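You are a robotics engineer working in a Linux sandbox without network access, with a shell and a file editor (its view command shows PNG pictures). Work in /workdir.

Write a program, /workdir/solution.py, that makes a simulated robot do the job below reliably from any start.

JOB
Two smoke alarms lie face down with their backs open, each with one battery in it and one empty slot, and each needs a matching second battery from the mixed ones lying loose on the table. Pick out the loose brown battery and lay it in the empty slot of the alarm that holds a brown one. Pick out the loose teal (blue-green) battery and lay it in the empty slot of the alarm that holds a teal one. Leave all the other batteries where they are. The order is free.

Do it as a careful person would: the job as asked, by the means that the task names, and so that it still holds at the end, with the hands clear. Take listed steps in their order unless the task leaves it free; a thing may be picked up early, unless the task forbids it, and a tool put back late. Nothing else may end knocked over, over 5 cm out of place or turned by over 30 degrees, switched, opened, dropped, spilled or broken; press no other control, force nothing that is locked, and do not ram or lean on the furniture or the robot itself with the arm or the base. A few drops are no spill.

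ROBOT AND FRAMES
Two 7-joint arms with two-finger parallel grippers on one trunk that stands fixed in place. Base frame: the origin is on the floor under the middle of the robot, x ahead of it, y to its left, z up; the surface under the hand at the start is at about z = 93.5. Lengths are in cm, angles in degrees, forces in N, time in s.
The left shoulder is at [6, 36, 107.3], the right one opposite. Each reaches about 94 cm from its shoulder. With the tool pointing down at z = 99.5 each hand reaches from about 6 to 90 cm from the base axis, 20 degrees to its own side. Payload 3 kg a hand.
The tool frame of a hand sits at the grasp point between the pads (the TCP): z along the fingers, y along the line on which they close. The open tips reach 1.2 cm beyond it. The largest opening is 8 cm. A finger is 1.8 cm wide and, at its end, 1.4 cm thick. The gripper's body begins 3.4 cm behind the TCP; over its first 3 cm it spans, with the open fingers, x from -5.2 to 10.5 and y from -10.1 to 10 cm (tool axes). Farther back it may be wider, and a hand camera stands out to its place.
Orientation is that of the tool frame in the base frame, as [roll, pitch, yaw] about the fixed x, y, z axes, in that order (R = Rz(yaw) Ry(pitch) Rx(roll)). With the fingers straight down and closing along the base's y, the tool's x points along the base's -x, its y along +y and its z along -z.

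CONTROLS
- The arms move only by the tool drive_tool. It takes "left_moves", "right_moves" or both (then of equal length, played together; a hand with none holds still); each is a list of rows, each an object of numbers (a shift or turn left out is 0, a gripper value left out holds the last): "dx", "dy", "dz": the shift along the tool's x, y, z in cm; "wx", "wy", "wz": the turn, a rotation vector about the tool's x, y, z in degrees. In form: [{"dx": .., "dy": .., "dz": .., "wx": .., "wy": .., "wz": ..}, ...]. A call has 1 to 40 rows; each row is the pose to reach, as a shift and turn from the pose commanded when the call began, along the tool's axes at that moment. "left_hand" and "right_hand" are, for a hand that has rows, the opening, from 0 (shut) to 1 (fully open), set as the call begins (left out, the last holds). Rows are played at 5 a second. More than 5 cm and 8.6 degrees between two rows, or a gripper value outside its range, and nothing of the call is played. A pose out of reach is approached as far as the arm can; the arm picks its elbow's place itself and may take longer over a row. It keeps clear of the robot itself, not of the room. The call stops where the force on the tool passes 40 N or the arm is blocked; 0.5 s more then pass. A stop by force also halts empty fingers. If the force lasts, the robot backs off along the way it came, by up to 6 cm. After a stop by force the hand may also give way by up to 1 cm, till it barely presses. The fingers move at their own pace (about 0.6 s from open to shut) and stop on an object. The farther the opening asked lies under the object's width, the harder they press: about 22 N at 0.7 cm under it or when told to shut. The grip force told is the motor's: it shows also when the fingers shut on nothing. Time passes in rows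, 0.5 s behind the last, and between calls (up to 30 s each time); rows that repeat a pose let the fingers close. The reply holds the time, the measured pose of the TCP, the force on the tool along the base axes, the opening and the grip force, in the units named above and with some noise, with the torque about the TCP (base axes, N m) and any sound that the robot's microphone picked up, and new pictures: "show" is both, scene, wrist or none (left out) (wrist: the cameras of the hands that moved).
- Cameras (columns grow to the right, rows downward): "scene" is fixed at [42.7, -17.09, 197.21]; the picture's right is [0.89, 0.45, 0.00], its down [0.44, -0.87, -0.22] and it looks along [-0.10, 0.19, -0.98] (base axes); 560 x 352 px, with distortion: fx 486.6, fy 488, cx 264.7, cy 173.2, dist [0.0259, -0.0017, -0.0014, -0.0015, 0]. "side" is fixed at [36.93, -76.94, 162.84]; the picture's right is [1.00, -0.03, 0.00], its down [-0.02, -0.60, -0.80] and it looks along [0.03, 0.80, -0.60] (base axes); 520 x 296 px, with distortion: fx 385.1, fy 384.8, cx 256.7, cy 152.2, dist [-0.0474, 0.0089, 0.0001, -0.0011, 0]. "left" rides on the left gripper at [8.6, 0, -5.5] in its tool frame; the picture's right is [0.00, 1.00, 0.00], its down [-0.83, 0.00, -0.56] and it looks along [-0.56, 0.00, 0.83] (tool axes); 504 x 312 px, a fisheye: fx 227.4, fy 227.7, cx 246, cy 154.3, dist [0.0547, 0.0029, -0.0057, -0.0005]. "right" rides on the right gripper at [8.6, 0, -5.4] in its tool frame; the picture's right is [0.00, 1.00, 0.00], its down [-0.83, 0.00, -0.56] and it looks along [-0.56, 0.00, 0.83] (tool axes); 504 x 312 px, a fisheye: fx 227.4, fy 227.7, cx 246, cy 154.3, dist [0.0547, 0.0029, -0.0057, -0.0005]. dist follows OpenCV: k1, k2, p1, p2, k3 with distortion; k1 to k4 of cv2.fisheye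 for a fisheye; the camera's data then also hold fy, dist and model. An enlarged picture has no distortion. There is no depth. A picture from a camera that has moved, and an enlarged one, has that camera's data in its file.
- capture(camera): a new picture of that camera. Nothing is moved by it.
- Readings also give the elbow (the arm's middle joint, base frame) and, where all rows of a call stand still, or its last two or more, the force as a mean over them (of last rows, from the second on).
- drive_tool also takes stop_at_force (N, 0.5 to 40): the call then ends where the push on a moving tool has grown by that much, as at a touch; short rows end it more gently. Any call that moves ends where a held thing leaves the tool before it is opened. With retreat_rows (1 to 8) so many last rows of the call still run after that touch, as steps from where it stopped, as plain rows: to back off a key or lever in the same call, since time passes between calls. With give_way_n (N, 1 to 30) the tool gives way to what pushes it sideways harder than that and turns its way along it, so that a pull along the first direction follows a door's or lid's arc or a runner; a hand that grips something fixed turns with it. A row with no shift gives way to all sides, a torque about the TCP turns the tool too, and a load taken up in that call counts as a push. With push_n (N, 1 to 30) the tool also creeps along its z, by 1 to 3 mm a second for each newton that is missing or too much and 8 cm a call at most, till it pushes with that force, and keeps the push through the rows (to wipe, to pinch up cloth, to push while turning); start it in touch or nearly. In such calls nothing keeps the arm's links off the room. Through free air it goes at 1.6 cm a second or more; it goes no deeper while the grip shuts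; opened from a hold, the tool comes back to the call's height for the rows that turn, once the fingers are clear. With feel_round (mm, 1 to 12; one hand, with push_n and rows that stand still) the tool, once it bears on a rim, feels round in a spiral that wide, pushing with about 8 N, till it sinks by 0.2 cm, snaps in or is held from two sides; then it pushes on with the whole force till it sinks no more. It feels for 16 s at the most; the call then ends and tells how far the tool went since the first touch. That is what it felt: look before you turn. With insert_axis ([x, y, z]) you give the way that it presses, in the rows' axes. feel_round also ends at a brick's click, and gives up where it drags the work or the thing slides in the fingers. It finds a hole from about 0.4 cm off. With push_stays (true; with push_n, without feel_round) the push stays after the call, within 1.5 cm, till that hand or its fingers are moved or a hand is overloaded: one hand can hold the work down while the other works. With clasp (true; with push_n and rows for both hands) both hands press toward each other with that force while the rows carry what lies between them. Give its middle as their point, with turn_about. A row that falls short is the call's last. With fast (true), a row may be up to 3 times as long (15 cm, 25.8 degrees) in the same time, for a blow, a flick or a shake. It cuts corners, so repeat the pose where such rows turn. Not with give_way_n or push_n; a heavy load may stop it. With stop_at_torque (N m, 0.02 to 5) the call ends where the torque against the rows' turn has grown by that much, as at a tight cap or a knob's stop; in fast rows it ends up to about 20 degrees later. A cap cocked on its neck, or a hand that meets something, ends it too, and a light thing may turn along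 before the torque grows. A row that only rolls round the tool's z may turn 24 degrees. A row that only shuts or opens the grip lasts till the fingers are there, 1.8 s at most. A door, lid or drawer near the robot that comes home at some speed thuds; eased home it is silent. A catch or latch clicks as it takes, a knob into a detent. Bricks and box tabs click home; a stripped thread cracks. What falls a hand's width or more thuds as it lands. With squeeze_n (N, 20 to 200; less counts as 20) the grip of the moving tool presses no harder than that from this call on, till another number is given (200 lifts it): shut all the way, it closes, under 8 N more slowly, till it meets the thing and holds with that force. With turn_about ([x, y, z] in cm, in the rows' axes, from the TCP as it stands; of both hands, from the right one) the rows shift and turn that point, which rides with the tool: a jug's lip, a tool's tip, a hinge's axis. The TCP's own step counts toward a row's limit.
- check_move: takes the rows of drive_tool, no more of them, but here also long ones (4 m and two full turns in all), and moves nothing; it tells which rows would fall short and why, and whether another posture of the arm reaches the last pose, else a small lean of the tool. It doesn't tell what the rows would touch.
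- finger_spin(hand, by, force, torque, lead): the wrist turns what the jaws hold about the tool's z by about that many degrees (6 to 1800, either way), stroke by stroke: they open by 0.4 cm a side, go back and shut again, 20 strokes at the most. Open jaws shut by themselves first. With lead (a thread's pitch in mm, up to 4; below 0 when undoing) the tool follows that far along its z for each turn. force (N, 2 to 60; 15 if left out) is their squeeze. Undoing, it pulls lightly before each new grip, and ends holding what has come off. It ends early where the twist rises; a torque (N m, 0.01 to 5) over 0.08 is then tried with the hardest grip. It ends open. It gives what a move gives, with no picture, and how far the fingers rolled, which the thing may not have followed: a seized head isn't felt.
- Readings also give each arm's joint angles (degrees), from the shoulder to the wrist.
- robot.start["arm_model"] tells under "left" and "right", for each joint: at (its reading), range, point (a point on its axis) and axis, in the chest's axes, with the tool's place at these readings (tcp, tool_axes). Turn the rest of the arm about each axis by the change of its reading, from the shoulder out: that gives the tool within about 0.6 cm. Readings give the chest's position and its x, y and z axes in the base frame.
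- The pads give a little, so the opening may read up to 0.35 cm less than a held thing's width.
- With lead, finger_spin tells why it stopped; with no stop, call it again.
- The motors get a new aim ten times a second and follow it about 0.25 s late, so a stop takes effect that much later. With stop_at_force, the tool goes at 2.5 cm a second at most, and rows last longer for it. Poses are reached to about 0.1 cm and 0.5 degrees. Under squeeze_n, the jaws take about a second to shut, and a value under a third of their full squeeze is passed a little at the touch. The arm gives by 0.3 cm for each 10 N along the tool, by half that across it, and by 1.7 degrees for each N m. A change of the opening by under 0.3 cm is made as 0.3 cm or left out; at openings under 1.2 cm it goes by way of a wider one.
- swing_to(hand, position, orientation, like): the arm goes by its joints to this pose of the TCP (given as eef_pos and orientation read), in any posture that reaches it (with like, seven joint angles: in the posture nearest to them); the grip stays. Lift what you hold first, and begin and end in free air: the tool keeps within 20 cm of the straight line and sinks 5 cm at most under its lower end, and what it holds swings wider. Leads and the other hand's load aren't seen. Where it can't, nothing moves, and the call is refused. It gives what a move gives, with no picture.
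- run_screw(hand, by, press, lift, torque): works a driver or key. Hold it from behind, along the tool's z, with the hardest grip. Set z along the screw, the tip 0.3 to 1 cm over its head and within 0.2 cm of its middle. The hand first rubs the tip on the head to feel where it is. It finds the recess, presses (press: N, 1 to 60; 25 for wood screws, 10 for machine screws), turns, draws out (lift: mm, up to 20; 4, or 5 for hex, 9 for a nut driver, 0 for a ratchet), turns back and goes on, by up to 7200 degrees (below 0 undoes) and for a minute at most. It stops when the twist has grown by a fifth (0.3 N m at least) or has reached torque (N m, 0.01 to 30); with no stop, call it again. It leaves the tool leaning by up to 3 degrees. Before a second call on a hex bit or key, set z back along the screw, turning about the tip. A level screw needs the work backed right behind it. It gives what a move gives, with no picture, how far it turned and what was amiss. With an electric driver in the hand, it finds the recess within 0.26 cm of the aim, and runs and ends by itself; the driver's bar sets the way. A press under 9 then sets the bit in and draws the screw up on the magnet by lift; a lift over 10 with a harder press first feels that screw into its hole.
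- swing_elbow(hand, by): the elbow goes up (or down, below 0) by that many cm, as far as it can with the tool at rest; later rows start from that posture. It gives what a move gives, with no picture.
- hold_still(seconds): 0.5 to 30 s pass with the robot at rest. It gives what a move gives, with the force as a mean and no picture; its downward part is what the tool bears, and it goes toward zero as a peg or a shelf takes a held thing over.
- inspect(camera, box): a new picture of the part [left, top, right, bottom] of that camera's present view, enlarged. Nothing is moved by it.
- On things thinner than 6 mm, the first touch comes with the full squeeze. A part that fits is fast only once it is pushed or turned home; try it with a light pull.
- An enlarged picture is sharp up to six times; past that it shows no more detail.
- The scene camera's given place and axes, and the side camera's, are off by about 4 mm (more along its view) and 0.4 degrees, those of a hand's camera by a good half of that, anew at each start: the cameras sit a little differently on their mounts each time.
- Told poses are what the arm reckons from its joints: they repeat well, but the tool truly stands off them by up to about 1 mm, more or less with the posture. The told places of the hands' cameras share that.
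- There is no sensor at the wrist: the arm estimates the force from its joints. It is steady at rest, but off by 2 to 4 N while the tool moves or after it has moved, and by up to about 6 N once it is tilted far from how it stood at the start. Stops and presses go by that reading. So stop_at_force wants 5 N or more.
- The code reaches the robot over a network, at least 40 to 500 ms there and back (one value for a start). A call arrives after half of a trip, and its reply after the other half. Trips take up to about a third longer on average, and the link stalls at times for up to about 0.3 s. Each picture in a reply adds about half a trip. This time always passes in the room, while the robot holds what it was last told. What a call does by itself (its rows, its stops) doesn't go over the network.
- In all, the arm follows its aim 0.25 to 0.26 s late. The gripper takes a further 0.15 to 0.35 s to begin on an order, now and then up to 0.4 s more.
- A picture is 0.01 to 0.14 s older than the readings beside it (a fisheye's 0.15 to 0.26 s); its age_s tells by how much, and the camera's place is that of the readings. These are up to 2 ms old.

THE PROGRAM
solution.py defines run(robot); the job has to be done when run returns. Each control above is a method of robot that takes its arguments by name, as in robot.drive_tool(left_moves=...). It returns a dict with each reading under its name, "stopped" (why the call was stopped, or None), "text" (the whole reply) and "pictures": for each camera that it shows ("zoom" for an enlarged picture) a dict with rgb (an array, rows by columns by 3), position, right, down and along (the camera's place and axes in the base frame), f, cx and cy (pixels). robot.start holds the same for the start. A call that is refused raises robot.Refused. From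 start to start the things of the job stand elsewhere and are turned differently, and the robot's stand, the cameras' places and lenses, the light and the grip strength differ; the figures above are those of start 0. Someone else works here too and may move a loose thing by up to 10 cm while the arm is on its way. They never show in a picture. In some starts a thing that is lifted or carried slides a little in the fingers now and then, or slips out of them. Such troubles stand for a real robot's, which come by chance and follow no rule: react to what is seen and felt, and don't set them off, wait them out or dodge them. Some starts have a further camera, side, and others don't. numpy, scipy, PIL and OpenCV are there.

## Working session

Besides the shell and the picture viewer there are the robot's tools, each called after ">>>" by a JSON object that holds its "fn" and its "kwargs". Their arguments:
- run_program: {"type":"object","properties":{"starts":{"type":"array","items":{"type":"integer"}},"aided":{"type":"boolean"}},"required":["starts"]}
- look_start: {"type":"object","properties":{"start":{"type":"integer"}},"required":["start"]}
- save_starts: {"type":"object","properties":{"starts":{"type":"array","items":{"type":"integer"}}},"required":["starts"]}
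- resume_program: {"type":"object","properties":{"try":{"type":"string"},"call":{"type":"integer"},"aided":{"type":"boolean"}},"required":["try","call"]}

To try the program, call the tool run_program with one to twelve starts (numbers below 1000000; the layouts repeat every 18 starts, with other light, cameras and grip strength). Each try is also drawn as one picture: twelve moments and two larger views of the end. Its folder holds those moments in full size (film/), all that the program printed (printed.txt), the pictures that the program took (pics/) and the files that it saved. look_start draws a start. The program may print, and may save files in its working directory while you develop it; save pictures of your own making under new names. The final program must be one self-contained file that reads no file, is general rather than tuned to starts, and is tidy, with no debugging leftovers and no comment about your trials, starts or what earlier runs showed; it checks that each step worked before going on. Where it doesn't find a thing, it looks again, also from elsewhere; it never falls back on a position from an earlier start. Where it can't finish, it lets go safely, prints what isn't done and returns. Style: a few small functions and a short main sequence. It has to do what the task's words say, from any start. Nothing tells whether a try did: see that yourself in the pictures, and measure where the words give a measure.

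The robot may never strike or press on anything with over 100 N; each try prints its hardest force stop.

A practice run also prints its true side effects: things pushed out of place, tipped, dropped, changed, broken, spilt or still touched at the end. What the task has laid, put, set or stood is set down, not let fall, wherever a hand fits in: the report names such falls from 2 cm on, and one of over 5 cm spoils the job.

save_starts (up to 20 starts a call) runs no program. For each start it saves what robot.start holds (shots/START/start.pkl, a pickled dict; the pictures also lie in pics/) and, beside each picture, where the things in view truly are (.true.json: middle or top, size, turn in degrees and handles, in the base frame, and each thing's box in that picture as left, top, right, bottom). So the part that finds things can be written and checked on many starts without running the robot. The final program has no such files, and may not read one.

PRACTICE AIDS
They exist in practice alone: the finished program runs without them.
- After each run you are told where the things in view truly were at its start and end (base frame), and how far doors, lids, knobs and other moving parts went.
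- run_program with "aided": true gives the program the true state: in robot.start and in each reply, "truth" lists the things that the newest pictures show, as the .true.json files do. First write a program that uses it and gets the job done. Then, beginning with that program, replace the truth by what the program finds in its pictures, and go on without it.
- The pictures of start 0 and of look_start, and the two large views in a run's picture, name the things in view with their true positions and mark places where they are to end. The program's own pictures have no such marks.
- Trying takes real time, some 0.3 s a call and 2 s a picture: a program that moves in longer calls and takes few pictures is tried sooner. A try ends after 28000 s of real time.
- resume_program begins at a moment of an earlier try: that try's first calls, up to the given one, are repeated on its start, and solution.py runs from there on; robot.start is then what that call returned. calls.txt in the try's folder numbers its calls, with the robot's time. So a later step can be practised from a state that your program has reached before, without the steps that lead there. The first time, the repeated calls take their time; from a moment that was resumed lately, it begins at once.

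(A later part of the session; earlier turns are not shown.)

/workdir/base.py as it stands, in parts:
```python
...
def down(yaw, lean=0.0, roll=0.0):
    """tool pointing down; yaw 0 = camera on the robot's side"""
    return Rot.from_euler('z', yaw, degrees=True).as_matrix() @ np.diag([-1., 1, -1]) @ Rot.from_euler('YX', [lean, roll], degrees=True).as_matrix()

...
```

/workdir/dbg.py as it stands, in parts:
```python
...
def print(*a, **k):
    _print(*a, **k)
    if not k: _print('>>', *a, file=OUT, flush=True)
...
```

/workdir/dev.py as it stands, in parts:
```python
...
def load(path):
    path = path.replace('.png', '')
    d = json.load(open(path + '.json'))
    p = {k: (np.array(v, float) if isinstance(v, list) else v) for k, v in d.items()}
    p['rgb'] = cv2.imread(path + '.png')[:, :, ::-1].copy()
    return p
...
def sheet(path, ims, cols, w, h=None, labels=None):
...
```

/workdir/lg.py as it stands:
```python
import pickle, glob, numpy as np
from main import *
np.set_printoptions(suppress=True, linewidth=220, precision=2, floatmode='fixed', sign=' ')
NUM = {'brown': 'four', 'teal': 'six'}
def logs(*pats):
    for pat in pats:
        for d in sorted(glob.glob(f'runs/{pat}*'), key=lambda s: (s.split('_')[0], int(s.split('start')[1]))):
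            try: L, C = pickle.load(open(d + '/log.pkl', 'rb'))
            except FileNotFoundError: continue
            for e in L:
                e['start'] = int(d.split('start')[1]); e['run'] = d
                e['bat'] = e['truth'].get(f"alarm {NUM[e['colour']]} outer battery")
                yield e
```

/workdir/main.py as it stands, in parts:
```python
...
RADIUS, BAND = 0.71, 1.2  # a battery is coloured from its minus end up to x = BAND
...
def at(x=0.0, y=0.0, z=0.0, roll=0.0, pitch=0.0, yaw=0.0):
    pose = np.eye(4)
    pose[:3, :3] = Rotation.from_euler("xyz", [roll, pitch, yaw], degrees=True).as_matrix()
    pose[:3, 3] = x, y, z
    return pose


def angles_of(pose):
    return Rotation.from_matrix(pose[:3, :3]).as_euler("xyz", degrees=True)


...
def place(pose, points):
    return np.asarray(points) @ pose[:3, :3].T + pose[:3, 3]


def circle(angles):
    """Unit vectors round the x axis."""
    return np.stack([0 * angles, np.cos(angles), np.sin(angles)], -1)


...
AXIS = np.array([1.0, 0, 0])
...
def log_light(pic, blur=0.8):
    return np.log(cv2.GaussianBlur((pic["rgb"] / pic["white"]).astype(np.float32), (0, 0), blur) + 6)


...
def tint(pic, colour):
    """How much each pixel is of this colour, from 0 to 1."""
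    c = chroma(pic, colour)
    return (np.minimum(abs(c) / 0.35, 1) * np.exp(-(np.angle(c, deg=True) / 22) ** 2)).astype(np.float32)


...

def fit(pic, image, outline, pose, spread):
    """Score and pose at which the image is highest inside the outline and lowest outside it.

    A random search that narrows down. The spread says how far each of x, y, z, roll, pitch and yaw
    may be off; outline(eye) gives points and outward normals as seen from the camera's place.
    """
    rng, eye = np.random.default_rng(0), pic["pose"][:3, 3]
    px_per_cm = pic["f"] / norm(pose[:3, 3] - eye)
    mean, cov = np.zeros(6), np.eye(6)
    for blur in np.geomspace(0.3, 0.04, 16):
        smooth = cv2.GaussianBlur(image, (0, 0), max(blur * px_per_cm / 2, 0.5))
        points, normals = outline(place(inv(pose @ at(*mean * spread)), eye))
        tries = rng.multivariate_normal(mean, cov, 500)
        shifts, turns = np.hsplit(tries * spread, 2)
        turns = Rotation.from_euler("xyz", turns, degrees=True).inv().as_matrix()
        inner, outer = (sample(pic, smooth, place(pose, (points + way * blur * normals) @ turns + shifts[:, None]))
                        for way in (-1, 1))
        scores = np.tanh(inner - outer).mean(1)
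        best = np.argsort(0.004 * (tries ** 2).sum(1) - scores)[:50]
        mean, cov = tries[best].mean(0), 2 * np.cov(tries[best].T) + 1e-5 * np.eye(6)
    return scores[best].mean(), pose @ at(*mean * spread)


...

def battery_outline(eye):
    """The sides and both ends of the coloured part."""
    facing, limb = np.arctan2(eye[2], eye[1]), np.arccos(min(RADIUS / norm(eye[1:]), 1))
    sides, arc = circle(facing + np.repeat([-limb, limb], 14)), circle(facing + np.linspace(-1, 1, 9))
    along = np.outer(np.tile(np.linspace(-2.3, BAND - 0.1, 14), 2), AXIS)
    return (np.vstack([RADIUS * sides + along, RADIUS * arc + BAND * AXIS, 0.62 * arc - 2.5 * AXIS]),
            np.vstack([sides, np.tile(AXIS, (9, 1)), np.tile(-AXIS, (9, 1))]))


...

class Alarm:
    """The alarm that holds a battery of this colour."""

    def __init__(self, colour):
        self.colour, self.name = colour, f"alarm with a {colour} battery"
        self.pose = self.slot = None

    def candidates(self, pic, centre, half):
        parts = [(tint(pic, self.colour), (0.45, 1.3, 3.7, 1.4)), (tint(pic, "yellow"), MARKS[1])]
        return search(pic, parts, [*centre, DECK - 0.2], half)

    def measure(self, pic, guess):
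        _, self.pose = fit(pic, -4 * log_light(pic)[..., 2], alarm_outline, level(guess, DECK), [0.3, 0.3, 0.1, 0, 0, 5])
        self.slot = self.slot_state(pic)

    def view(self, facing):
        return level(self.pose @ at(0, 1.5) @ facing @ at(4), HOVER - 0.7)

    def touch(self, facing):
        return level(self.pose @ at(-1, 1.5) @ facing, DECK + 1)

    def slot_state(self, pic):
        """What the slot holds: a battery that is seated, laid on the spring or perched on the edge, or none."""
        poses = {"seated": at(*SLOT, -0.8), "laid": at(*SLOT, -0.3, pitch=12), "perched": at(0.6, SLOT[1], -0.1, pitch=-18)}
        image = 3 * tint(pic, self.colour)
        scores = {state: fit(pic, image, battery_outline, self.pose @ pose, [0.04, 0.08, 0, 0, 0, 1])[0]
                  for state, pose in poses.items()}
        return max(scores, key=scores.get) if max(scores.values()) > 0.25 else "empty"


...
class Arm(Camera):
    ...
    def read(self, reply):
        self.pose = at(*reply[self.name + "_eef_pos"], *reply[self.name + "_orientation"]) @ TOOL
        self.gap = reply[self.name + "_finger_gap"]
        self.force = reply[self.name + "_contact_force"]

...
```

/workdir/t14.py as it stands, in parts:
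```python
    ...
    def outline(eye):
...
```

View /workdir/v/a.png

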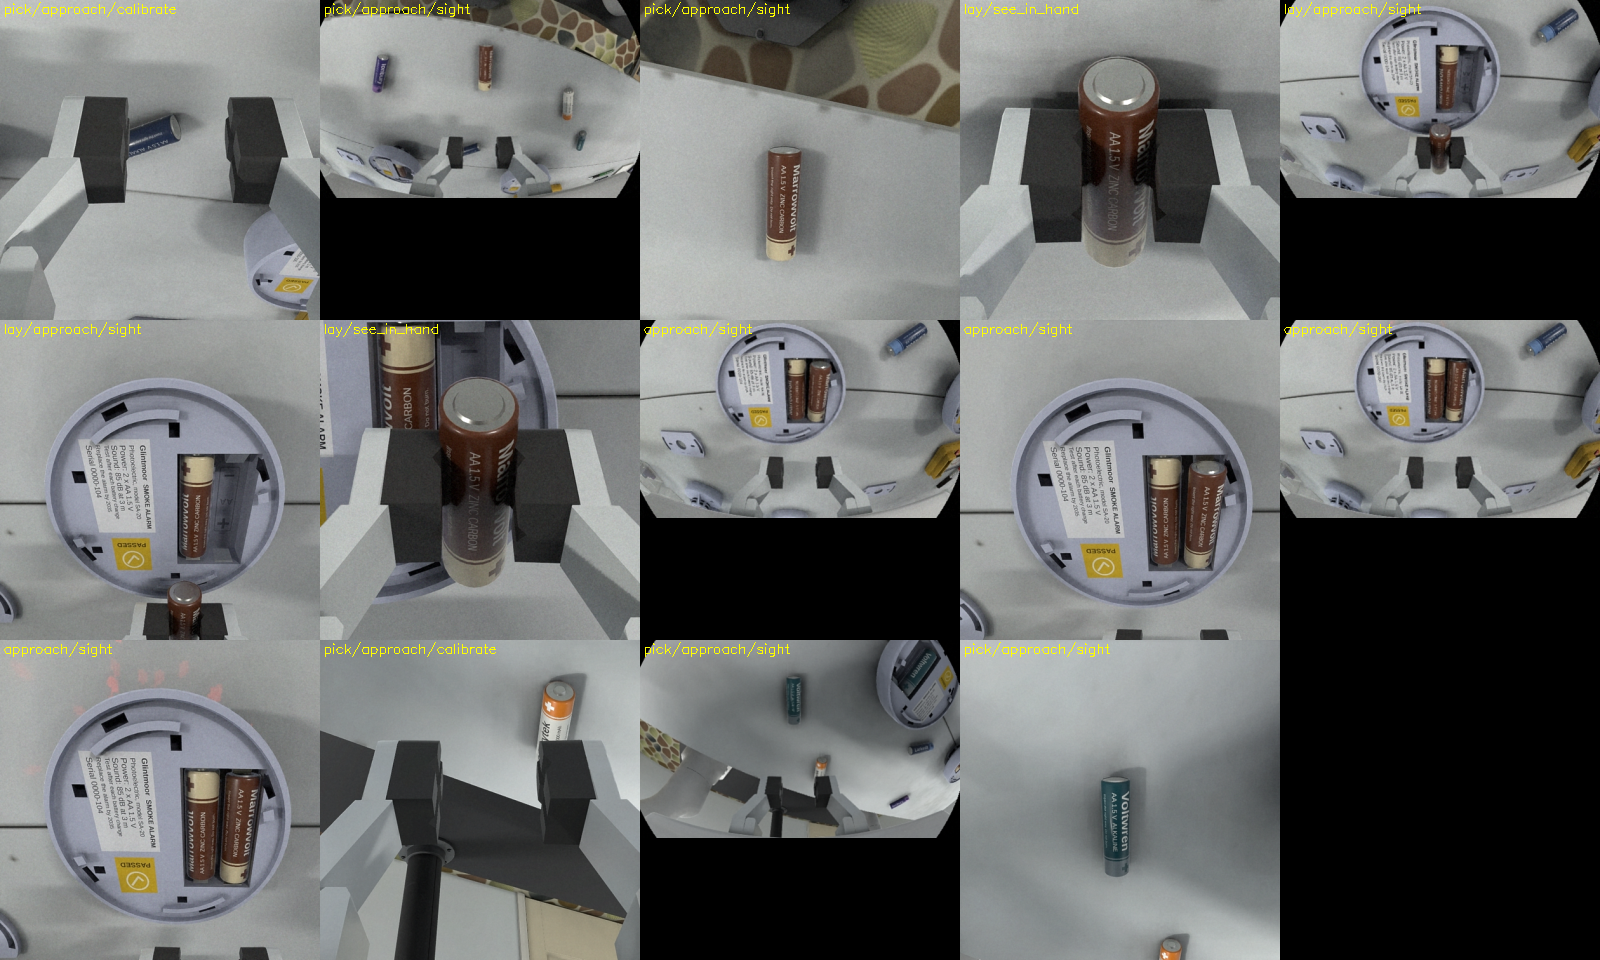

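```bash
cd /workdir && cat > t16.py <<'E'
from lg import *
from dev import sheet
E=[e for e in logs('013_start27') if e['cam']!='scene']
ims=[E[i]['pic']['rgb'] for i in (7,9,8,10)]
sheet('v/a.png',ims,2,600,500)
E
python t16.py; cat runs/013_start27/printed.txt
```

```text
The brown battery is in its slot.
The teal battery is in its slot.
```

View /workdir/v/a.png

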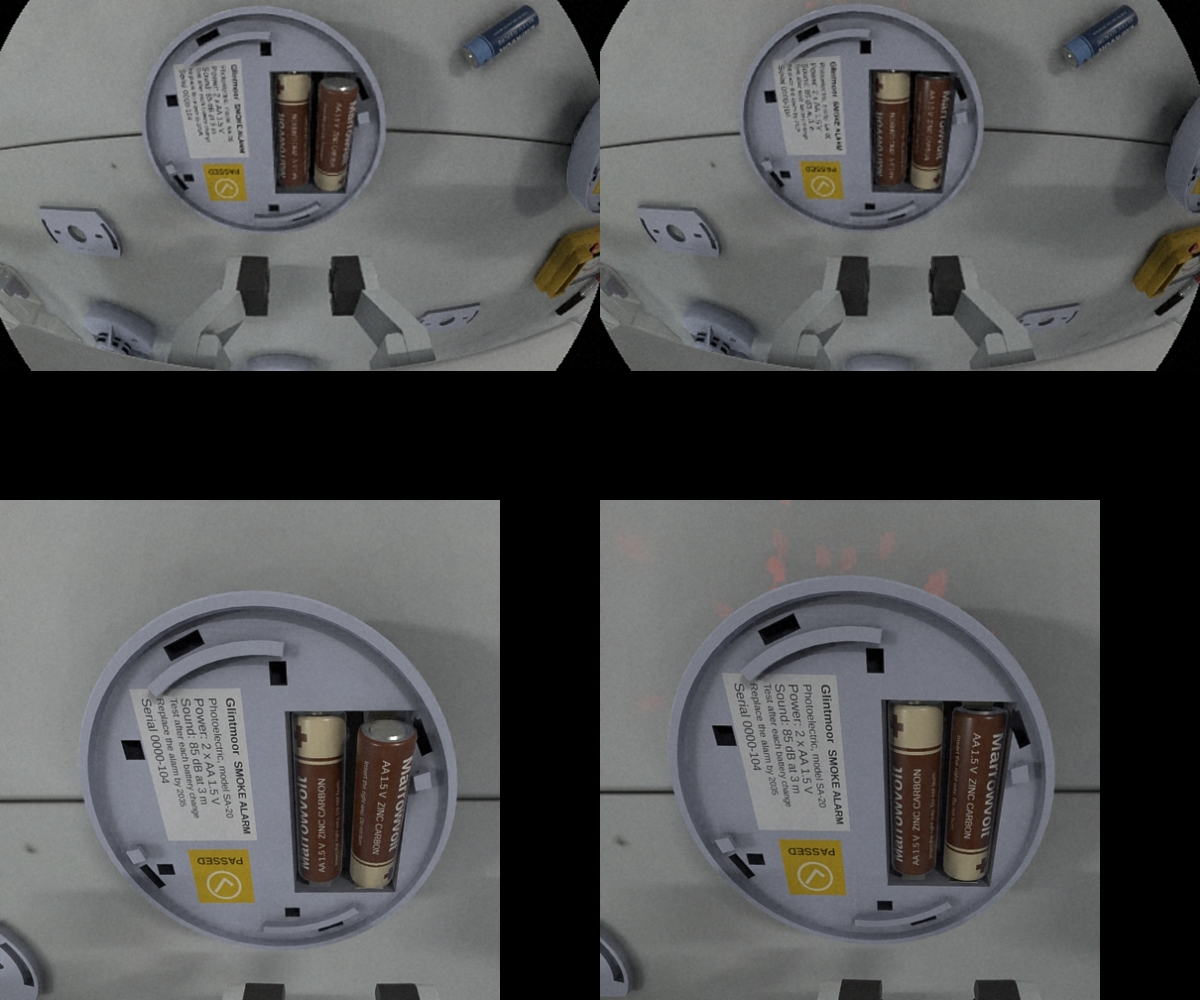

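```bash
cd /workdir && cat > t16.py <<'E'
from lg import *
from dev import sheet
E=[e for e in logs('012','013') if e.get('state')=='seated']
ims=[e['pic']['rgb']*(190/np.percentile(e['pic']['rgb'],97)) for e in E]
sheet('v/a.png',ims,9,175,175,[f"{e['start']} {e['colour']}" for e in E])
import collections
c=collections.Counter()
for d in glob.glob('runs/01[23]*'):
    L,C=pickle.load(open(d+'/log.pkl','rb'))
    for n,s,r in C:
        for k in r: c[k]+=1
print(c)
L,C=pickle.load(open('runs/013_start27/log.pkl','rb'))
print(C[33][2]['text']); print(C[34][2]['text'])
E
python t16.py; python - <<'E'
import json,glob
f=sorted(glob.glob('/workdir/shots/*/pics/*scene.true.json'))[0]
d=json.load(open(f))
for t in (d if isinstance(d,list) else d.get('things',d)): print({k:v for k,v in t.items() if k in('name','handles')})
E
```

```text
Counter({'stopped': 1521, 'text': 1521, 'time_s': 927, 'left_eef_pos': 927, 'left_orientation': 927, 'left_contact_force': 927, 'left_moment': 927, 'left_finger_gap': 927, 'left_grip_force': 927, 'left_joint angles': 927, 'left_elbow': 927, 'right_eef_pos': 927, 'right_orientation': 927, 'right_contact_force': 927, 'right_moment': 927, 'right_finger_gap': 927, 'right_grip_force': 927, 'right_joint angles': 927, 'right_elbow': 927, 'chest position': 927, 'chest axes': 927, 'truth': 684, "right joints allow a turn about the tool's z of": 542, "left joints allow a turn about the tool's z of": 385, 'taken': 216, 'left_mean force': 178, 'right_mean force': 178, 'stops so far': 66, 'every row is in reach': 36, '3.63 times; it has an f, cx and cy of its own': 12, '1.70 times; it has an f, cx and cy of its own': 9, '1.71 times; it has an f, cx and cy of its own': 9, '3.66 times; it has an f, cx and cy of its own': 8, '2.92 times; it has an f, cx and cy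 of its own': 7, '3.59 times; it has an f, cx and cy of its own': 7, '1.73 times; it has an f, cx and cy of its own': 7, '3.68 times; it has an f, cx and cy of its own': 7, '1.56 times; it has an f, cx and cy of its own': 7, '1.66 times; it has an f, cx and cy of its own': 6, '1.69 times; it has an f, cx and cy of its own': 6, '1.64 times; it has an f, cx and cy of its own': 6, '3.67 times; it has an f, cx and cy of its own': 6, '2.93 times; it has an f, cx and cy of its own': 5, '2.90 times; it has an f, cx and cy of its own': 5, '3.58 times; it has an f, cx and cy of its own': 5, '3.69 times; it has an f, cx and cy of its own': 5, '1.72 times; it has an f, cx and cy of its own': 5, '1.67 times; it has an f, cx and cy of its own': 5, '3.18 times; it has an f, cx and cy of its own': 5, '2.87 times; it has an f, cx and cy of its own': 4, '2.89 times; it has an f, cx and cy of its own': 4, '1.43 times; it has an f, cx and cy of its own': 4, '1.63 times; it has an f, cx and cy of its own': 4, '1.68 times; it has an f, cx and cy of its own': 4, '5.32 times; it has an f, cx and cy of its own': 4, '2.91 times; it has an f, cx and cy of its own': 4, '5.41 times; it has an f, cx and cy of its own': 3, '5.66 times; it has an f, cx and cy of its own': 3, '6.05 times; it has an f, cx and cy of its own': 3, '2.03 times; it has an f, cx and cy of its own': 3, '3.57 times; it has an f, cx and cy of its own': 3, '1.44 times; it has an f, cx and cy of its own': 3, '3.54 times; it has an f, cx and cy of its own': 3, '3.64 times; it has an f, cx and cy of its own': 3, '1.49 times; it has an f, cx and cy of its own': 3, '1.94 times; it has an f, cx and cy of its own': 3, '3.21 times; it has an f, cx and cy of its own': 3, '3.56 times; it has an f, cx and cy of its own': 3, '3.61 times; it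 has an f, cx and cy of its own': 3, '1.48 times; it has an f, cx and cy of its own': 3, '3.10 times; it has an f, cx and cy of its own': 3, '5.10 times; it has an f, cx and cy of its own': 2, '3.35 times; it has an f, cx and cy of its own': 2, '1.80 times; it has an f, cx and cy of its own': 2, '1.60 times; it has an f, cx and cy of its own': 2, '6.28 times; it has an f, cx and cy of its own': 2, '6.27 times; it has an f, cx and cy of its own': 2, '3.72 times; it has an f, cx and cy of its own': 2, '1.62 times; it has an f, cx and cy of its own': 2, '1.75 times; it has an f, cx and cy of its own': 2, '4.94 times; it has an f, cx and cy of its own': 2, '2.13 times; it has an f, cx and cy of its own': 2, '1.98 times; it has an f, cx and cy of its own': 2, '1.65 times; it has an f, cx and cy of its own': 2, '1.87 times; it has an f, cx and cy of its own': 2, '1.93 times; it has an f, cx and cy of its own': 2, 'stopped in row 19 (right hand)': 2, '6.76 times; it has an f, cx and cy of its own': 2, '5.68 times; it has an f, cx and cy of its own': 2, '2.33 times; it has an f, cx and cy of its own': 2, '5.95 times; it has an f, cx and cy of its own': 2, '4.95 times; it has an f, cx and cy of its own': 2, '2.94 times; it has an f, cx and cy of its own': 2, '1.42 times; it has an f, cx and cy of its own': 2, '5.49 times; it has an f, cx and cy of its own': 2, '4.50 times; it has an f, cx and cy of its own': 2, '3.13 times; it has an f, cx and cy of its own': 2, '1.59 times; it has an f, cx and cy of its own': 2, '4.88 times; it has an f, cx and cy of its own': 2, '2.30 times; it has an f, cx and cy of its own': 2, '2.05 times; it has an f, cx and cy of its own': 2, '3.74 times; it has an f, cx and cy of its own': 2, '5.24 times; it has an f, cx and cy of its own': 2, '3.26 times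; it has an f, cx and cy of its own': 2, '6.40 times; it has an f, cx and cy of its own': 2, '3.65 times; it has an f, cx and cy of its own': 2, '2.12 times; it has an f, cx and cy of its own': 1, '1.57 times; it has an f, cx and cy of its own': 1, '5.02 times; it has an f, cx and cy of its own': 1, '2.50 times; it has an f, cx and cy of its own': 1, '1.52 times; it has an f, cx and cy of its own': 1, '1.77 times; it has an f, cx and cy of its own': 1, '2.07 times; it has an f, cx and cy of its own': 1, '5.40 times; it has an f, cx and cy of its own': 1, '4.75 times; it has an f, cx and cy of its own': 1, '4.82 times; it has an f, cx and cy of its own': 1, '4.23 times; it has an f, cx and cy of its own': 1, '4.45 times; it has an f, cx and cy of its own': 1, '4.40 times; it has an f, cx and cy of its own': 1, '2.43 times; it has an f, cx and cy of its own': 1, '1.54 times; it has an f, cx and cy of its own': 1, '6.75 times; it has an f, cx and cy of its own': 1, '6.89 times; it has an f, cx and cy of its own': 1, '6.17 times; it has an f, cx and cy of its own': 1, '2.35 times; it has an f, cx and cy of its own': 1, '2.44 times; it has an f, cx and cy of its own': 1, '5.16 times; it has an f, cx and cy of its own': 1, '5.01 times; it has an f, cx and cy of its own': 1, '6.62 times; it has an f, cx and cy of its own': 1, '7.04 times; it has an f, cx and cy of its own': 1, '1.46 times; it has an f, cx and cy of its own': 1, '6.63 times; it has an f, cx and cy of its own': 1, '1.58 times; it has an f, cx and cy of its own': 1, '2.29 times; it has an f, cx and cy of its own': 1, '6.39 times; it has an f, cx and cy of its own': 1, '1.91 times; it has an f, cx and cy of its own': 1, '1.39 times; it has an f, cx and cy of its own': 1, '5.86 times; it has an f, cx and cy of its own':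 1, '2.86 times; it has an f, cx and cy of its own': 1, '2.25 times; it has an f, cx and cy of its own': 1, '6.18 times; it has an f, cx and cy of its own': 1, '6.42 times; it has an f, cx and cy of its own': 1, '1.88 times; it has an f, cx and cy of its own': 1, '1.55 times; it has an f, cx and cy of its own': 1, '4.05 times; it has an f, cx and cy of its own': 1, '2.76 times; it has an f, cx and cy of its own': 1, '4.39 times; it has an f, cx and cy of its own': 1, '1.74 times; it has an f, cx and cy of its own': 1, '1.78 times; it has an f, cx and cy of its own': 1, '1.53 times; it has an f, cx and cy of its own': 1, '2.83 times; it has an f, cx and cy of its own': 1, '5.19 times; it has an f, cx and cy of its own': 1, '5.18 times; it has an f, cx and cy of its own': 1, '3.01 times; it has an f, cx and cy of its own': 1, '1.86 times; it has an f, cx and cy of its own': 1, '6.07 times; it has an f, cx and cy of its own': 1, '2.56 times; it has an f, cx and cy of its own': 1, '1.97 times; it has an f, cx and cy of its own': 1, '2.84 times; it has an f, cx and cy of its own': 1, '5.04 times; it has an f, cx and cy of its own': 1, '2.28 times; it has an f, cx and cy of its own': 1, '5.09 times; it has an f, cx and cy of its own': 1, '5.25 times; it has an f, cx and cy of its own': 1, '2.79 times; it has an f, cx and cy of its own': 1, '2.77 times; it has an f, cx and cy of its own': 1, '6.50 times; it has an f, cx and cy of its own': 1, '6.90 times; it has an f, cx and cy of its own': 1, '5.48 times; it has an f, cx and cy of its own': 1, '2.14 times; it has an f, cx and cy of its own': 1, '5.17 times; it has an f, cx and cy of its own': 1, '1.95 times; it has an f, cx and cy of its own': 1, '6.26 times; it has an f, cx and cy of its own': 1, '2.31 times; it has an f, cx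 and cy of its own': 1, '6.38 times; it has an f, cx and cy of its own': 1, '1.76 times; it has an f, cx and cy of its own': 1})
time_s: 47.0
left_eef_pos: [39.97, 50.0, 121.78]
left_orientation: [-179.9, 0.0, 179.7]
left_contact_force: [0.6, 0.8, 0.3]
left_moment: [-0.3, 0.09, -0.03]
left_finger_gap: 2.41
left_grip_force: 0.1
left_joint angles: [-5.9, -35.4, -12.2, 129.9, -7.0, 85.0, -15.5]
left_elbow: [-5.8, 36.49, 137.71]
right_eef_pos: [48.92, -9.78, 98.97]
right_orientation: [-179.8, -0.6, 179.6]
right_contact_force: [-2.3, 0.6, 1.1]
right_moment: [-0.12, -0.2, 0.11]
right_finger_gap: 3.71
right_grip_force: 0.1
right_joint angles: [9.3, -1.4, 22.0, 132.9, 1.0, 49.0, 31.1]
right_elbow: [12.29, -31.78, 139.1]
right joints allow a turn about the tool's z of: [80.0, -240.0]
chest position: [0.0, 0.02, 107.3]
chest axes: [[1.0, 0.0, 0.0001], [0.0, 1.0, -0.0001], [-0.0001, 0.0001, 1.0]]
stops so far: 1, the hardest at 40 N
stopped in row 19 (right hand): the force on the tool passed its limit at 40 N (the readings are from after the stop); the commanded pose is now the measured one
time_s: 48.7
left_eef_pos: [39.98, 49.99, 121.79]
left_orientation: [-179.9, 0.0, 179.7]
left_contact_force: [0.6, 0.8, 0.3]
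left_moment: [-0.3, 0.09, -0.01]
left_finger_gap: 2.41
left_grip_force: 0.0
left_joint angles: [-5.9, -35.4, -12.2, 129.9, -7.0, 85.0, -15.5]
left_elbow: [-5.8, 36.49, 137.71]
right_eef_pos: [48.9, -9.8, 101.97]
right_orientation: [-179.9, -0.6, 179.6]
right_contact_force: [0.1, 0.9, -2.4]
right_moment: [-0.17, -0.02, 0.08]
right_finger_gap: 3.7
right_grip_force: 0.1
right_joint angles: [9.4, -4.2, 21.7, 131.1, 2.2, 53.4, 30.1]
right_elbow: [10.8, -32.1, 139.41]
right joints allow a turn about the tool's z of: [90.0, -240.0]
chest position: [0.01, 0.01, 107.3]
chest axes: [[1.0, 0.0, 0.0], [0.0, 1.0, 0.0], [0.0, 0.0, 1.0]]
stops so far: 1, the hardest at 40 N
{'name': 'alarm four outer battery'}
{'name': 'alarm four outer battery slot'}
{'name': 'alarm six outer battery'}
{'name': 'alarm six outer battery slot'}
{'name': 'load button', 'handles': [[62.4, 20.4, 96.2]]}
{'name': 'battery tester'}
{'name': 'alarm six inner battery'}
{'name': 'alarm six outer battery slot spring'}
{'name': 'alarm back plate'}
{'name': 'number six smoke alarm'}
{'name': 'number five smoke alarm'}
{'name': 'new battery box left clip', 'handles': [[73.3, -51.9, 97.1]]}
{'name': 'number four smoke alarm'}
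{'name': 'alarm four inner battery'}
{'name': 'alarm five test button', 'handles': [[80.8, -35.0, 96.5]]}
{'name': 'alarm back plate'}
```

View /workdir/v/a.png

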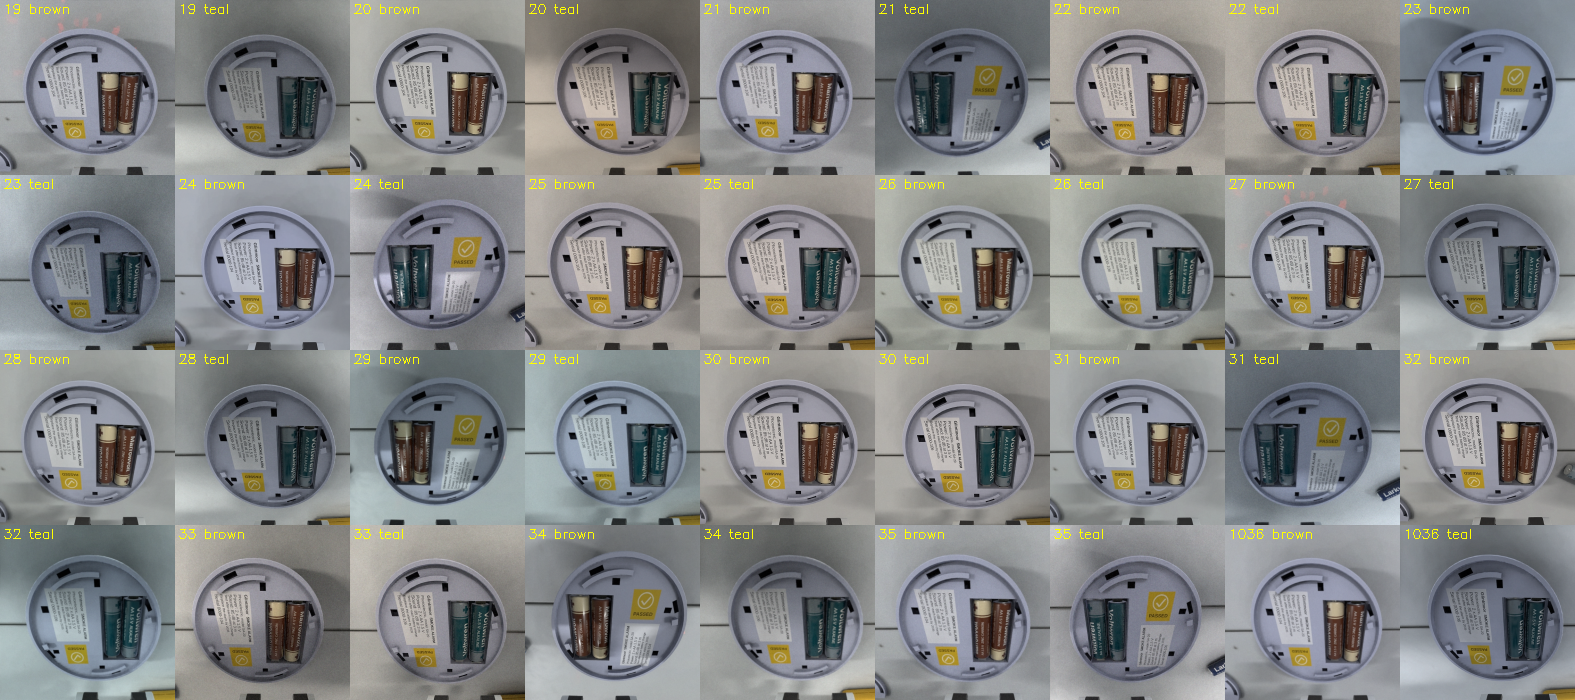

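```bash
cd /workdir && python - <<'E'
s=open('main.py').read()
def rep(a,b):
    global s
    assert s.count(a)==1,(s.count(a),a)
    s=s.replace(a,b)
rep('''def fit(pic, image, outline, pose, spread):
    """Score and pose at which the image is highest inside the outline and lowest outside it.

    A random search that narrows down. The spread says how far each of x, y, z, roll, pitch and yaw
    may be off; outline(eye) gives points and outward normals as seen from the camera's place.
    """''','''def fit(pic, image, outline, pose, spread, blurs=(0.3, 0.04)):
    """Score and pose at which the image falls most across the outline (or, if in colour, changes most).

    A random search that narrows down. The spread says how far each of x, y, z, roll, pitch and yaw
    may be off; outline(eye) gives points and outward normals as seen from the camera's place.
    """''')
rep("np.geomspace(0.3, 0.04, 16)","np.geomspace(*blurs, 16)")
rep("scores = np.tanh(inner - outer).mean(1)","scores = np.tanh(inner - outer if image.ndim == 2 else norm(inner - outer, axis=2)).mean(1)")
a=s.index('def battery_outline'); b=s.index('class Alarm')
s=s[:a]+'''def flanks(eye, start, end):
    """Points and outward normals along both sides of a battery, from x = start to x = end."""
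    limb = np.arccos(min(RADIUS / norm(eye[1:]), 1))
    normals = circle(np.arctan2(eye[2], eye[1]) + np.repeat([-limb, limb], 12))
    return RADIUS * normals + np.outer(np.tile(np.linspace(start, end, 12), 2), AXIS), normals


def battery_outline(eye):
    """The sides and both ends of the coloured part."""
    arc, axial = circle(np.arctan2(eye[2], eye[1]) + np.linspace(-1, 1, 8)), np.tile(AXIS, (8, 1))
    return np.hstack([flanks(eye, -2.3, BAND - 0.1), (RADIUS * arc + BAND * AXIS, axial), (0.62 * arc - 2.5 * AXIS, -axial)])


def held_outline(eye):
    """What shows of a battery between the fingers: the pale band and both ends."""
    top, ring = circle(np.radians(np.linspace(20, 160, 16))), circle(np.radians(np.arange(0, 360, 12)))
    near = (0.63 * ring - 2.5 * AXIS, ring) if eye[0] < 0 else (2.38 * AXIS - 0.68 * top, top)
    far = RADIUS * top - np.sign(eye[0]) * 2.38 * AXIS, top
    return np.hstack([flanks(eye, 0.3, 2.3), (RADIUS * top + 1.3 * AXIS, np.tile(AXIS, (16, 1))), near, far])


'''+s[b:]
open('main.py','w').write(s)
E
cat > t17.py <<'E'
from lg import *
import main
H=[e for e in logs('012') if 'in_hand' in e and e['stack'][-2]=='lay']
H=[e for i,e in enumerate(H) if i%3!=1]
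def mk(r,x,xf,xb):
    def held_outline(eye):
        top, ring = circle(np.radians(np.linspace(20, 160, 16))), circle(np.radians(np.arange(0, 360, 12)))
        near = (r * ring - x * AXIS, ring) if eye[0] < 0 else (2.38 * AXIS - 0.68 * top, top)
        far = RADIUS * top - np.sign(eye[0]) * xf * AXIS, top
        return np.hstack([flanks(eye, 0.3, 2.3), (RADIUS * top + xb * AXIS, np.tile(AXIS, (16, 1))), near, far])
    return held_outline
for par in [(0.62,2.47,2.38,1.3),(0.63,2.5,2.38,1.3),(0.65,2.5,2.38,1.3),(0.67,2.5,2.38,1.3),(0.69,2.47,2.38,1.3),(0.55,2.5,2.38,1.3),(0.63,2.6,2.3,1.2)]:
    R=[];rng=np.random.default_rng(0)
    for e in H:
        if e['in_hand'][0,3]<0: continue
        pic=e['pic']; img=np.dstack([log_light(pic),1.5*tint(pic,e['colour'])])
        nom=e['hand']@e['in_hand']
        start=nom@at(rng.uniform(-.4,.4),0,rng.uniform(-.15,.15),pitch=rng.uniform(-6,6))
        sc,p=fit(pic,img,mk(*par),start,[0.3,0.03,0.2,0,6,0],(0.12,0.03))
        b=e['bat']; d=p[:3,3]-b['centre']; a=np.radians(angles_of(p)[2]); dn=nom[:3,3]-b['centre']
        R.append([sc,d[0]*np.cos(a)+d[1]*np.sin(a),d[2],angles_of(p)[1]-b['tilt'],dn[0]*np.cos(a)+dn[1]*np.sin(a),dn[2],angles_of(nom)[1]-b['tilt']])
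    r=np.array(R); print(par,len(r),'min %.2f'%r[:,0].min(),'med',np.median(r,0),'std',r.std(0),'max',abs(r-np.median(r,0)).max(0)[1:4])
E
python t17.py
```

```text
(0.62, 2.47, 2.38, 1.3) 26 min 0.44 med [ 0.50 -0.12  0.11  0.26  0.00  0.02 -1.20] std [ 0.04  0.09  0.09  1.63  0.06  0.07  1.39] max [ 0.24  0.22  7.67]
(0.63, 2.5, 2.38, 1.3) 26 min 0.42 med [ 0.49 -0.08  0.10  0.51  0.00  0.02 -1.20] std [ 0.04  0.14  0.14  2.00  0.06  0.07  1.39] max [ 0.52  0.40  8.58]
(0.65, 2.5, 2.38, 1.3) 26 min 0.39 med [ 0.47 -0.00  0.03 -0.04  0.00  0.02 -1.20] std [ 0.04  0.17  0.16  2.20  0.06  0.07  1.39] max [ 0.45  0.40  8.36]
(0.67, 2.5, 2.38, 1.3) 26 min 0.39 med [ 0.45 -0.07  0.13  1.17  0.00  0.02 -1.20] std [ 0.03  0.22  0.19  2.64  0.06  0.07  1.39] max [ 0.44  0.37  8.88]
(0.69, 2.47, 2.38, 1.3) 26 min 0.39 med [ 0.46 -0.13  0.14  0.89  0.00  0.02 -1.20] std [ 0.04  0.18  0.15  2.50  0.06  0.07  1.39] max [ 0.61  0.34  9.20]
(0.55, 2.5, 2.38, 1.3) 26 min 0.45 med [ 0.49 -0.48  0.47  3.39  0.00  0.02 -1.20] std [ 0.03  0.12  0.16  1.74  0.06  0.07  1.39] max [ 0.27  0.36  5.08]
(0.63, 2.6, 2.3, 1.2) 26 min 0.41 med [ 0.49 -0.01  0.08  0.61  0.00  0.02 -1.20] std [ 0.04  0.15  0.15  1.88  0.06  0.07  1.39] max [ 0.40  0.48  7.42]
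```

```bash
cd /workdir && cat > t18.py <<'E'
from lg import *
from multiprocessing import Pool
cv2.setNumThreads(1)
H=[e for e in logs('012') if 'in_hand' in e and e['stack'][-2]=='lay']
H=[e for i,e in enumerate(H) if i%3!=1]+[e for e in logs('013') if 'in_hand' in e]
def mk(r,x,xf,xb):
    def held_outline(eye):
        top, ring = circle(np.radians(np.linspace(20, 160, 16))), circle(np.radians(np.arange(0, 360, 12)))
        near = (r * ring - x * AXIS, ring) if eye[0] < 0 else (2.38 * AXIS - 0.68 * top, top)
        far = RADIUS * top - np.sign(eye[0]) * xf * AXIS, top
        return np.hstack([flanks(eye, 0.3, 2.3), (RADIUS * top + xb * AXIS, np.tile(AXIS, (16, 1))), near, far])
    return held_outline
def job(a):
    par,spread,blurs,gc,slide,fl=a
    R=[];rng=np.random.default_rng(0)
    for e in H:
        if (e['in_hand'][0,3]>0)!=fl: continue
        pic=e['pic']; L=log_light(pic)
        img=np.dstack([L,1.5*tint(pic,e['colour'])]) if not gc else (L+gc*(L-L.mean(2,keepdims=True))).astype(np.float32)
        nom=e['hand']@e['in_hand']; b=e['bat']
        true=at(*b['centre'],pitch=b['tilt'],yaw=angles_of(nom)[2]) if b else nom@at(pitch=1.2)
        start=nom@at(slide*rng.uniform(-.5,.5),0,slide*rng.uniform(-.1,.4),pitch=slide*rng.uniform(-10,10))
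        sc,p=fit(pic,img,mk(*par),start,spread,blurs)
        d=at(pitch=20)@inv(p)@true
        R.append([sc,d[0,3],d[2,3]-0,angles_of(d)[1]-20])
    r=np.array(R); return '%s %d min %.2f med %s std %s max %s'%(a,len(r),r[:,0].min(),np.median(r,0),r.std(0)[1:],abs(r).max(0)[1:])
if __name__=='__main__':
    J=[(par,sp,bl,gc,sl,1) for par in [(0.62,2.47,2.38,1.3)] for sp in ([0.3,0.03,0.2,0,6,0],[0.2,0.03,0.12,0,4,0]) for bl in ((0.12,0.03),(0.2,0.05)) for gc in (0,4) for sl in (0,1)]
    with Pool(8) as P:
        for s in P.map(job,J): print(s)
E
nproc; time python t18.py
```

```text
2
((0.62, 2.47, 2.38, 1.3), [0.3, 0.03, 0.2, 0, 6, 0], (0.12, 0.03), 0, 0, 1) 58 min 0.42 med [ 0.51  0.11 -0.10  0.22] std [ 0.07  0.11  1.06] max [ 0.32  0.31  5.28]
((0.62, 2.47, 2.38, 1.3), [0.3, 0.03, 0.2, 0, 6, 0], (0.12, 0.03), 0, 1, 1) 58 min 0.35 med [ 0.50  0.14 -0.19 -0.25] std [ 0.14  0.15  3.12] max [  0.73   0.70  14.21]
((0.62, 2.47, 2.38, 1.3), [0.3, 0.03, 0.2, 0, 6, 0], (0.12, 0.03), 4, 0, 1) 58 min 0.42 med [ 0.57  0.11 -0.14  0.18] std [ 0.08  0.12  1.02] max [ 0.32  0.38  4.91]
((0.62, 2.47, 2.38, 1.3), [0.3, 0.03, 0.2, 0, 6, 0], (0.12, 0.03), 4, 1, 1) 58 min 0.34 med [ 0.55  0.14 -0.19 -0.16] std [ 0.13  0.14  3.30] max [  0.56   0.68  18.67]
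((0.62, 2.47, 2.38, 1.3), [0.3, 0.03, 0.2, 0, 6, 0], (0.2, 0.05), 0, 0, 1) 58 min 0.43 med [ 0.56  0.14 -0.14 -0.35] std [ 0.09  0.13  2.78] max [  0.44   0.45  16.19]
((0.62, 2.47, 2.38, 1.3), [0.3, 0.03, 0.2, 0, 6, 0], (0.2, 0.05), 0, 1, 1) 58 min 0.37 med [ 0.55  0.18 -0.22 -0.96] std [ 0.17  0.16  6.63] max [  1.09   0.69  20.32]
((0.62, 2.47, 2.38, 1.3), [0.3, 0.03, 0.2, 0, 6, 0], (0.2, 0.05), 4, 0, 1) 58 min 0.40 med [ 0.62  0.13 -0.15 -0.25] std [ 0.08  0.10  3.59] max [  0.31   0.44  19.58]
((0.62, 2.47, 2.38, 1.3), [0.3, 0.03, 0.2, 0, 6, 0], (0.2, 0.05), 4, 1, 1) 58 min 0.39 med [ 0.61  0.17 -0.21 -0.59] std [ 0.16  0.16  5.41] max [  0.57   0.61  20.75]
((0.62, 2.47, 2.38, 1.3), [0.2, 0.03, 0.12, 0, 4, 0], (0.12, 0.03), 0, 0, 1) 58 min 0.41 med [ 0.51  0.09 -0.10  0.38] std [ 0.06  0.08  0.72] max [ 0.30  0.23  2.79]
((0.62, 2.47, 2.38, 1.3), [0.2, 0.03, 0.12, 0, 4, 0], (0.12, 0.03), 0, 1, 1) 58 min 0.34 med [ 0.49  0.13 -0.17 -0.03] std [ 0.12  0.13  3.28] max [  0.52   0.57  19.07]
((0.62, 2.47, 2.38, 1.3), [0.2, 0.03, 0.12, 0, 4, 0], (0.12, 0.03), 4, 0, 1) 58 min 0.43 med [ 0.57  0.09 -0.10  0.39] std [ 0.07  0.09  0.69] max [ 0.29  0.29  1.65]
((0.62, 2.47, 2.38, 1.3), [0.2, 0.03, 0.12, 0, 4, 0], (0.12, 0.03), 4, 1, 1) 58 min 0.34 med [ 0.54  0.15 -0.17 -0.25] std [ 0.18  0.14  2.94] max [  0.66   0.56  12.85]
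((0.62, 2.47, 2.38, 1.3), [0.2, 0.03, 0.12, 0, 4, 0], (0.2, 0.05), 0, 0, 1) 58 min 0.45 med [ 0.57  0.11 -0.11  0.04] std [ 0.06  0.07  1.16] max [ 0.25  0.28  7.13]
((0.62, 2.47, 2.38, 1.3), [0.2, 0.03, 0.12, 0, 4, 0], (0.2, 0.05), 0, 1, 1) 58 min 0.37 med [ 0.55  0.14 -0.19 -0.41] std [ 0.16  0.14  4.74] max [  0.58   0.57  19.62]
((0.62, 2.47, 2.38, 1.3), [0.2, 0.03, 0.12, 0, 4, 0], (0.2, 0.05), 4, 0, 1) 58 min 0.46 med [ 0.61  0.10 -0.10  0.10] std [ 0.07  0.07  0.66] max [ 0.25  0.27  1.44]
((0.62, 2.47, 2.38, 1.3), [0.2, 0.03, 0.12, 0, 4, 0], (0.2, 0.05), 4, 1, 1) 58 min 0.39 med [ 0.60  0.15 -0.17 -0.40] std [ 0.21  0.15  3.92] max [  0.58   0.57  18.45]
real	1m46.068s
user	3m28.008s
sys	0m1.344s
```

```bash
cd /workdir && cat > t19.py <<'E'
from t18 import *
def job(a):
    spread,blurs,starts,pen,slide,fl=a
    R=[];rng=np.random.default_rng(0)
    for e in H:
        if (e['in_hand'][0,3]>0)!=fl: continue
        pic=e['pic']; L=log_light(pic)
        img=(5*L-4*L.mean(2,keepdims=True)).astype(np.float32)
        nom=e['hand']@e['in_hand']; b=e['bat']
        true=at(*b['centre'],pitch=b['tilt'],yaw=angles_of(nom)[2]) if b else nom@at(pitch=1.2)
        S=at(-0.9)@at(slide*rng.uniform(-.4,.4),0,-slide*rng.uniform(0,.4),pitch=slide*rng.uniform(-5,18))@at(0.9)
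        start=nom@inv(S)
        F=[fit(pic,img,mk(0.62,2.47,2.38,1.3),start@at(x,0,z,pitch=p),spread,blurs) for x,z,p in starts]
        k=np.argmax([f[0]-pen*(i>0) for i,f in enumerate(F)]); sc,p=F[k]
        d=at(pitch=20)@inv(p)@true; d0=at(pitch=20)@inv(start)@true
        R.append([sc,d[0,3],d[2,3]-0,angles_of(d)[1]-20,k>0,d0[0,3]])
    r=np.array(R); return '%s %d min %.2f med %s std %s max %s other %d bad %d (uncomp %d)'%(a,len(r),r[:,0].min(),np.median(r,0)[:4],r.std(0)[1:4],abs(r).max(0)[1:4],r[:,4].sum(),((abs(r[:,1]-.07)>.35)|(abs(r[:,3])>8)).sum(),(abs(r[:,5]-.07)>.35).sum())
if __name__=='__main__':
    J=[([0.2,0.03,0.12,0,4,0],bl,st,0.02,sl,1) for bl in ((0.12,0.03),(0.2,0.05)) for st in ([(0,0,0),(0,-0.3,7),(0,-0.4,14)],[(0,0,0),(0.25,-0.3,7),(-0.25,-0.3,7),(0,-0.4,16)]) for sl in (0,1)]
    with Pool(2) as P:
        for s in P.map(job,J): print(s)
E
time python t19.py
```

```text
([0.2, 0.03, 0.12, 0, 4, 0], (0.12, 0.03), [(0, 0, 0), (0, -0.3, 7), (0, -0.4, 14)], 0.02, 0, 1) 58 min 0.44 med [ 0.57  0.09 -0.10  0.36] std [ 0.07  0.13  2.48] max [  0.33   0.64  18.11] other 1 bad 1 (uncomp 0)
([0.2, 0.03, 0.12, 0, 4, 0], (0.12, 0.03), [(0, 0, 0), (0, -0.3, 7), (0, -0.4, 14)], 0.02, 1, 1) 58 min 0.42 med [ 0.56  0.15 -0.17 -0.05] std [ 0.15  0.19  4.59] max [  0.54   0.81  22.20] other 19 bad 5 (uncomp 16)
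([0.2, 0.03, 0.12, 0, 4, 0], (0.12, 0.03), [(0, 0, 0), (0.25, -0.3, 7), (-0.25, -0.3, 7), (0, -0.4, 16)], 0.02, 0, 1) 58 min 0.44 med [ 0.57  0.10 -0.10  0.03] std [ 0.15  0.20  6.53] max [  0.79   0.72  29.33] other 5 bad 5 (uncomp 0)
([0.2, 0.03, 0.12, 0, 4, 0], (0.12, 0.03), [(0, 0, 0), (0.25, -0.3, 7), (-0.25, -0.3, 7), (0, -0.4, 16)], 0.02, 1, 1) 58 min 0.43 med [ 0.57  0.15 -0.16  0.09] std [ 0.16  0.22  6.02] max [  0.93   0.81  30.26] other 21 bad 4 (uncomp 16)
([0.2, 0.03, 0.12, 0, 4, 0], (0.2, 0.05), [(0, 0, 0), (0, -0.3, 7), (0, -0.4, 14)], 0.02, 0, 1) 58 min 0.49 med [ 0.61  0.10 -0.10  0.09] std [ 0.07  0.15  3.11] max [  0.25   0.73  18.28] other 3 bad 2 (uncomp 0)
([0.2, 0.03, 0.12, 0, 4, 0], (0.2, 0.05), [(0, 0, 0), (0, -0.3, 7), (0, -0.4, 14)], 0.02, 1, 1) 58 min 0.39 med [ 0.61  0.16 -0.21 -0.50] std [ 0.16  0.17  5.43] max [  0.46   0.74  30.11] other 22 bad 6 (uncomp 16)
([0.2, 0.03, 0.12, 0, 4, 0], (0.2, 0.05), [(0, 0, 0), (0.25, -0.3, 7), (-0.25, -0.3, 7), (0, -0.4, 16)], 0.02, 0, 1) 58 min 0.49 med [ 0.61  0.10 -0.09  0.09] std [ 0.09  0.16  4.35] max [  0.57   0.65  23.35] other 5 bad 3 (uncomp 0)
([0.2, 0.03, 0.12, 0, 4, 0], (0.2, 0.05), [(0, 0, 0), (0.25, -0.3, 7), (-0.25, -0.3, 7), (0, -0.4, 16)], 0.02, 1, 1) 58 min 0.44 med [ 0.61  0.16 -0.18 -0.50] std [ 0.12  0.19  5.95] max [  0.45   0.74  36.64] other 26 bad 5 (uncomp 16)
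real	2m7.877s
user	4m12.236s
sys	0m0.714s
```

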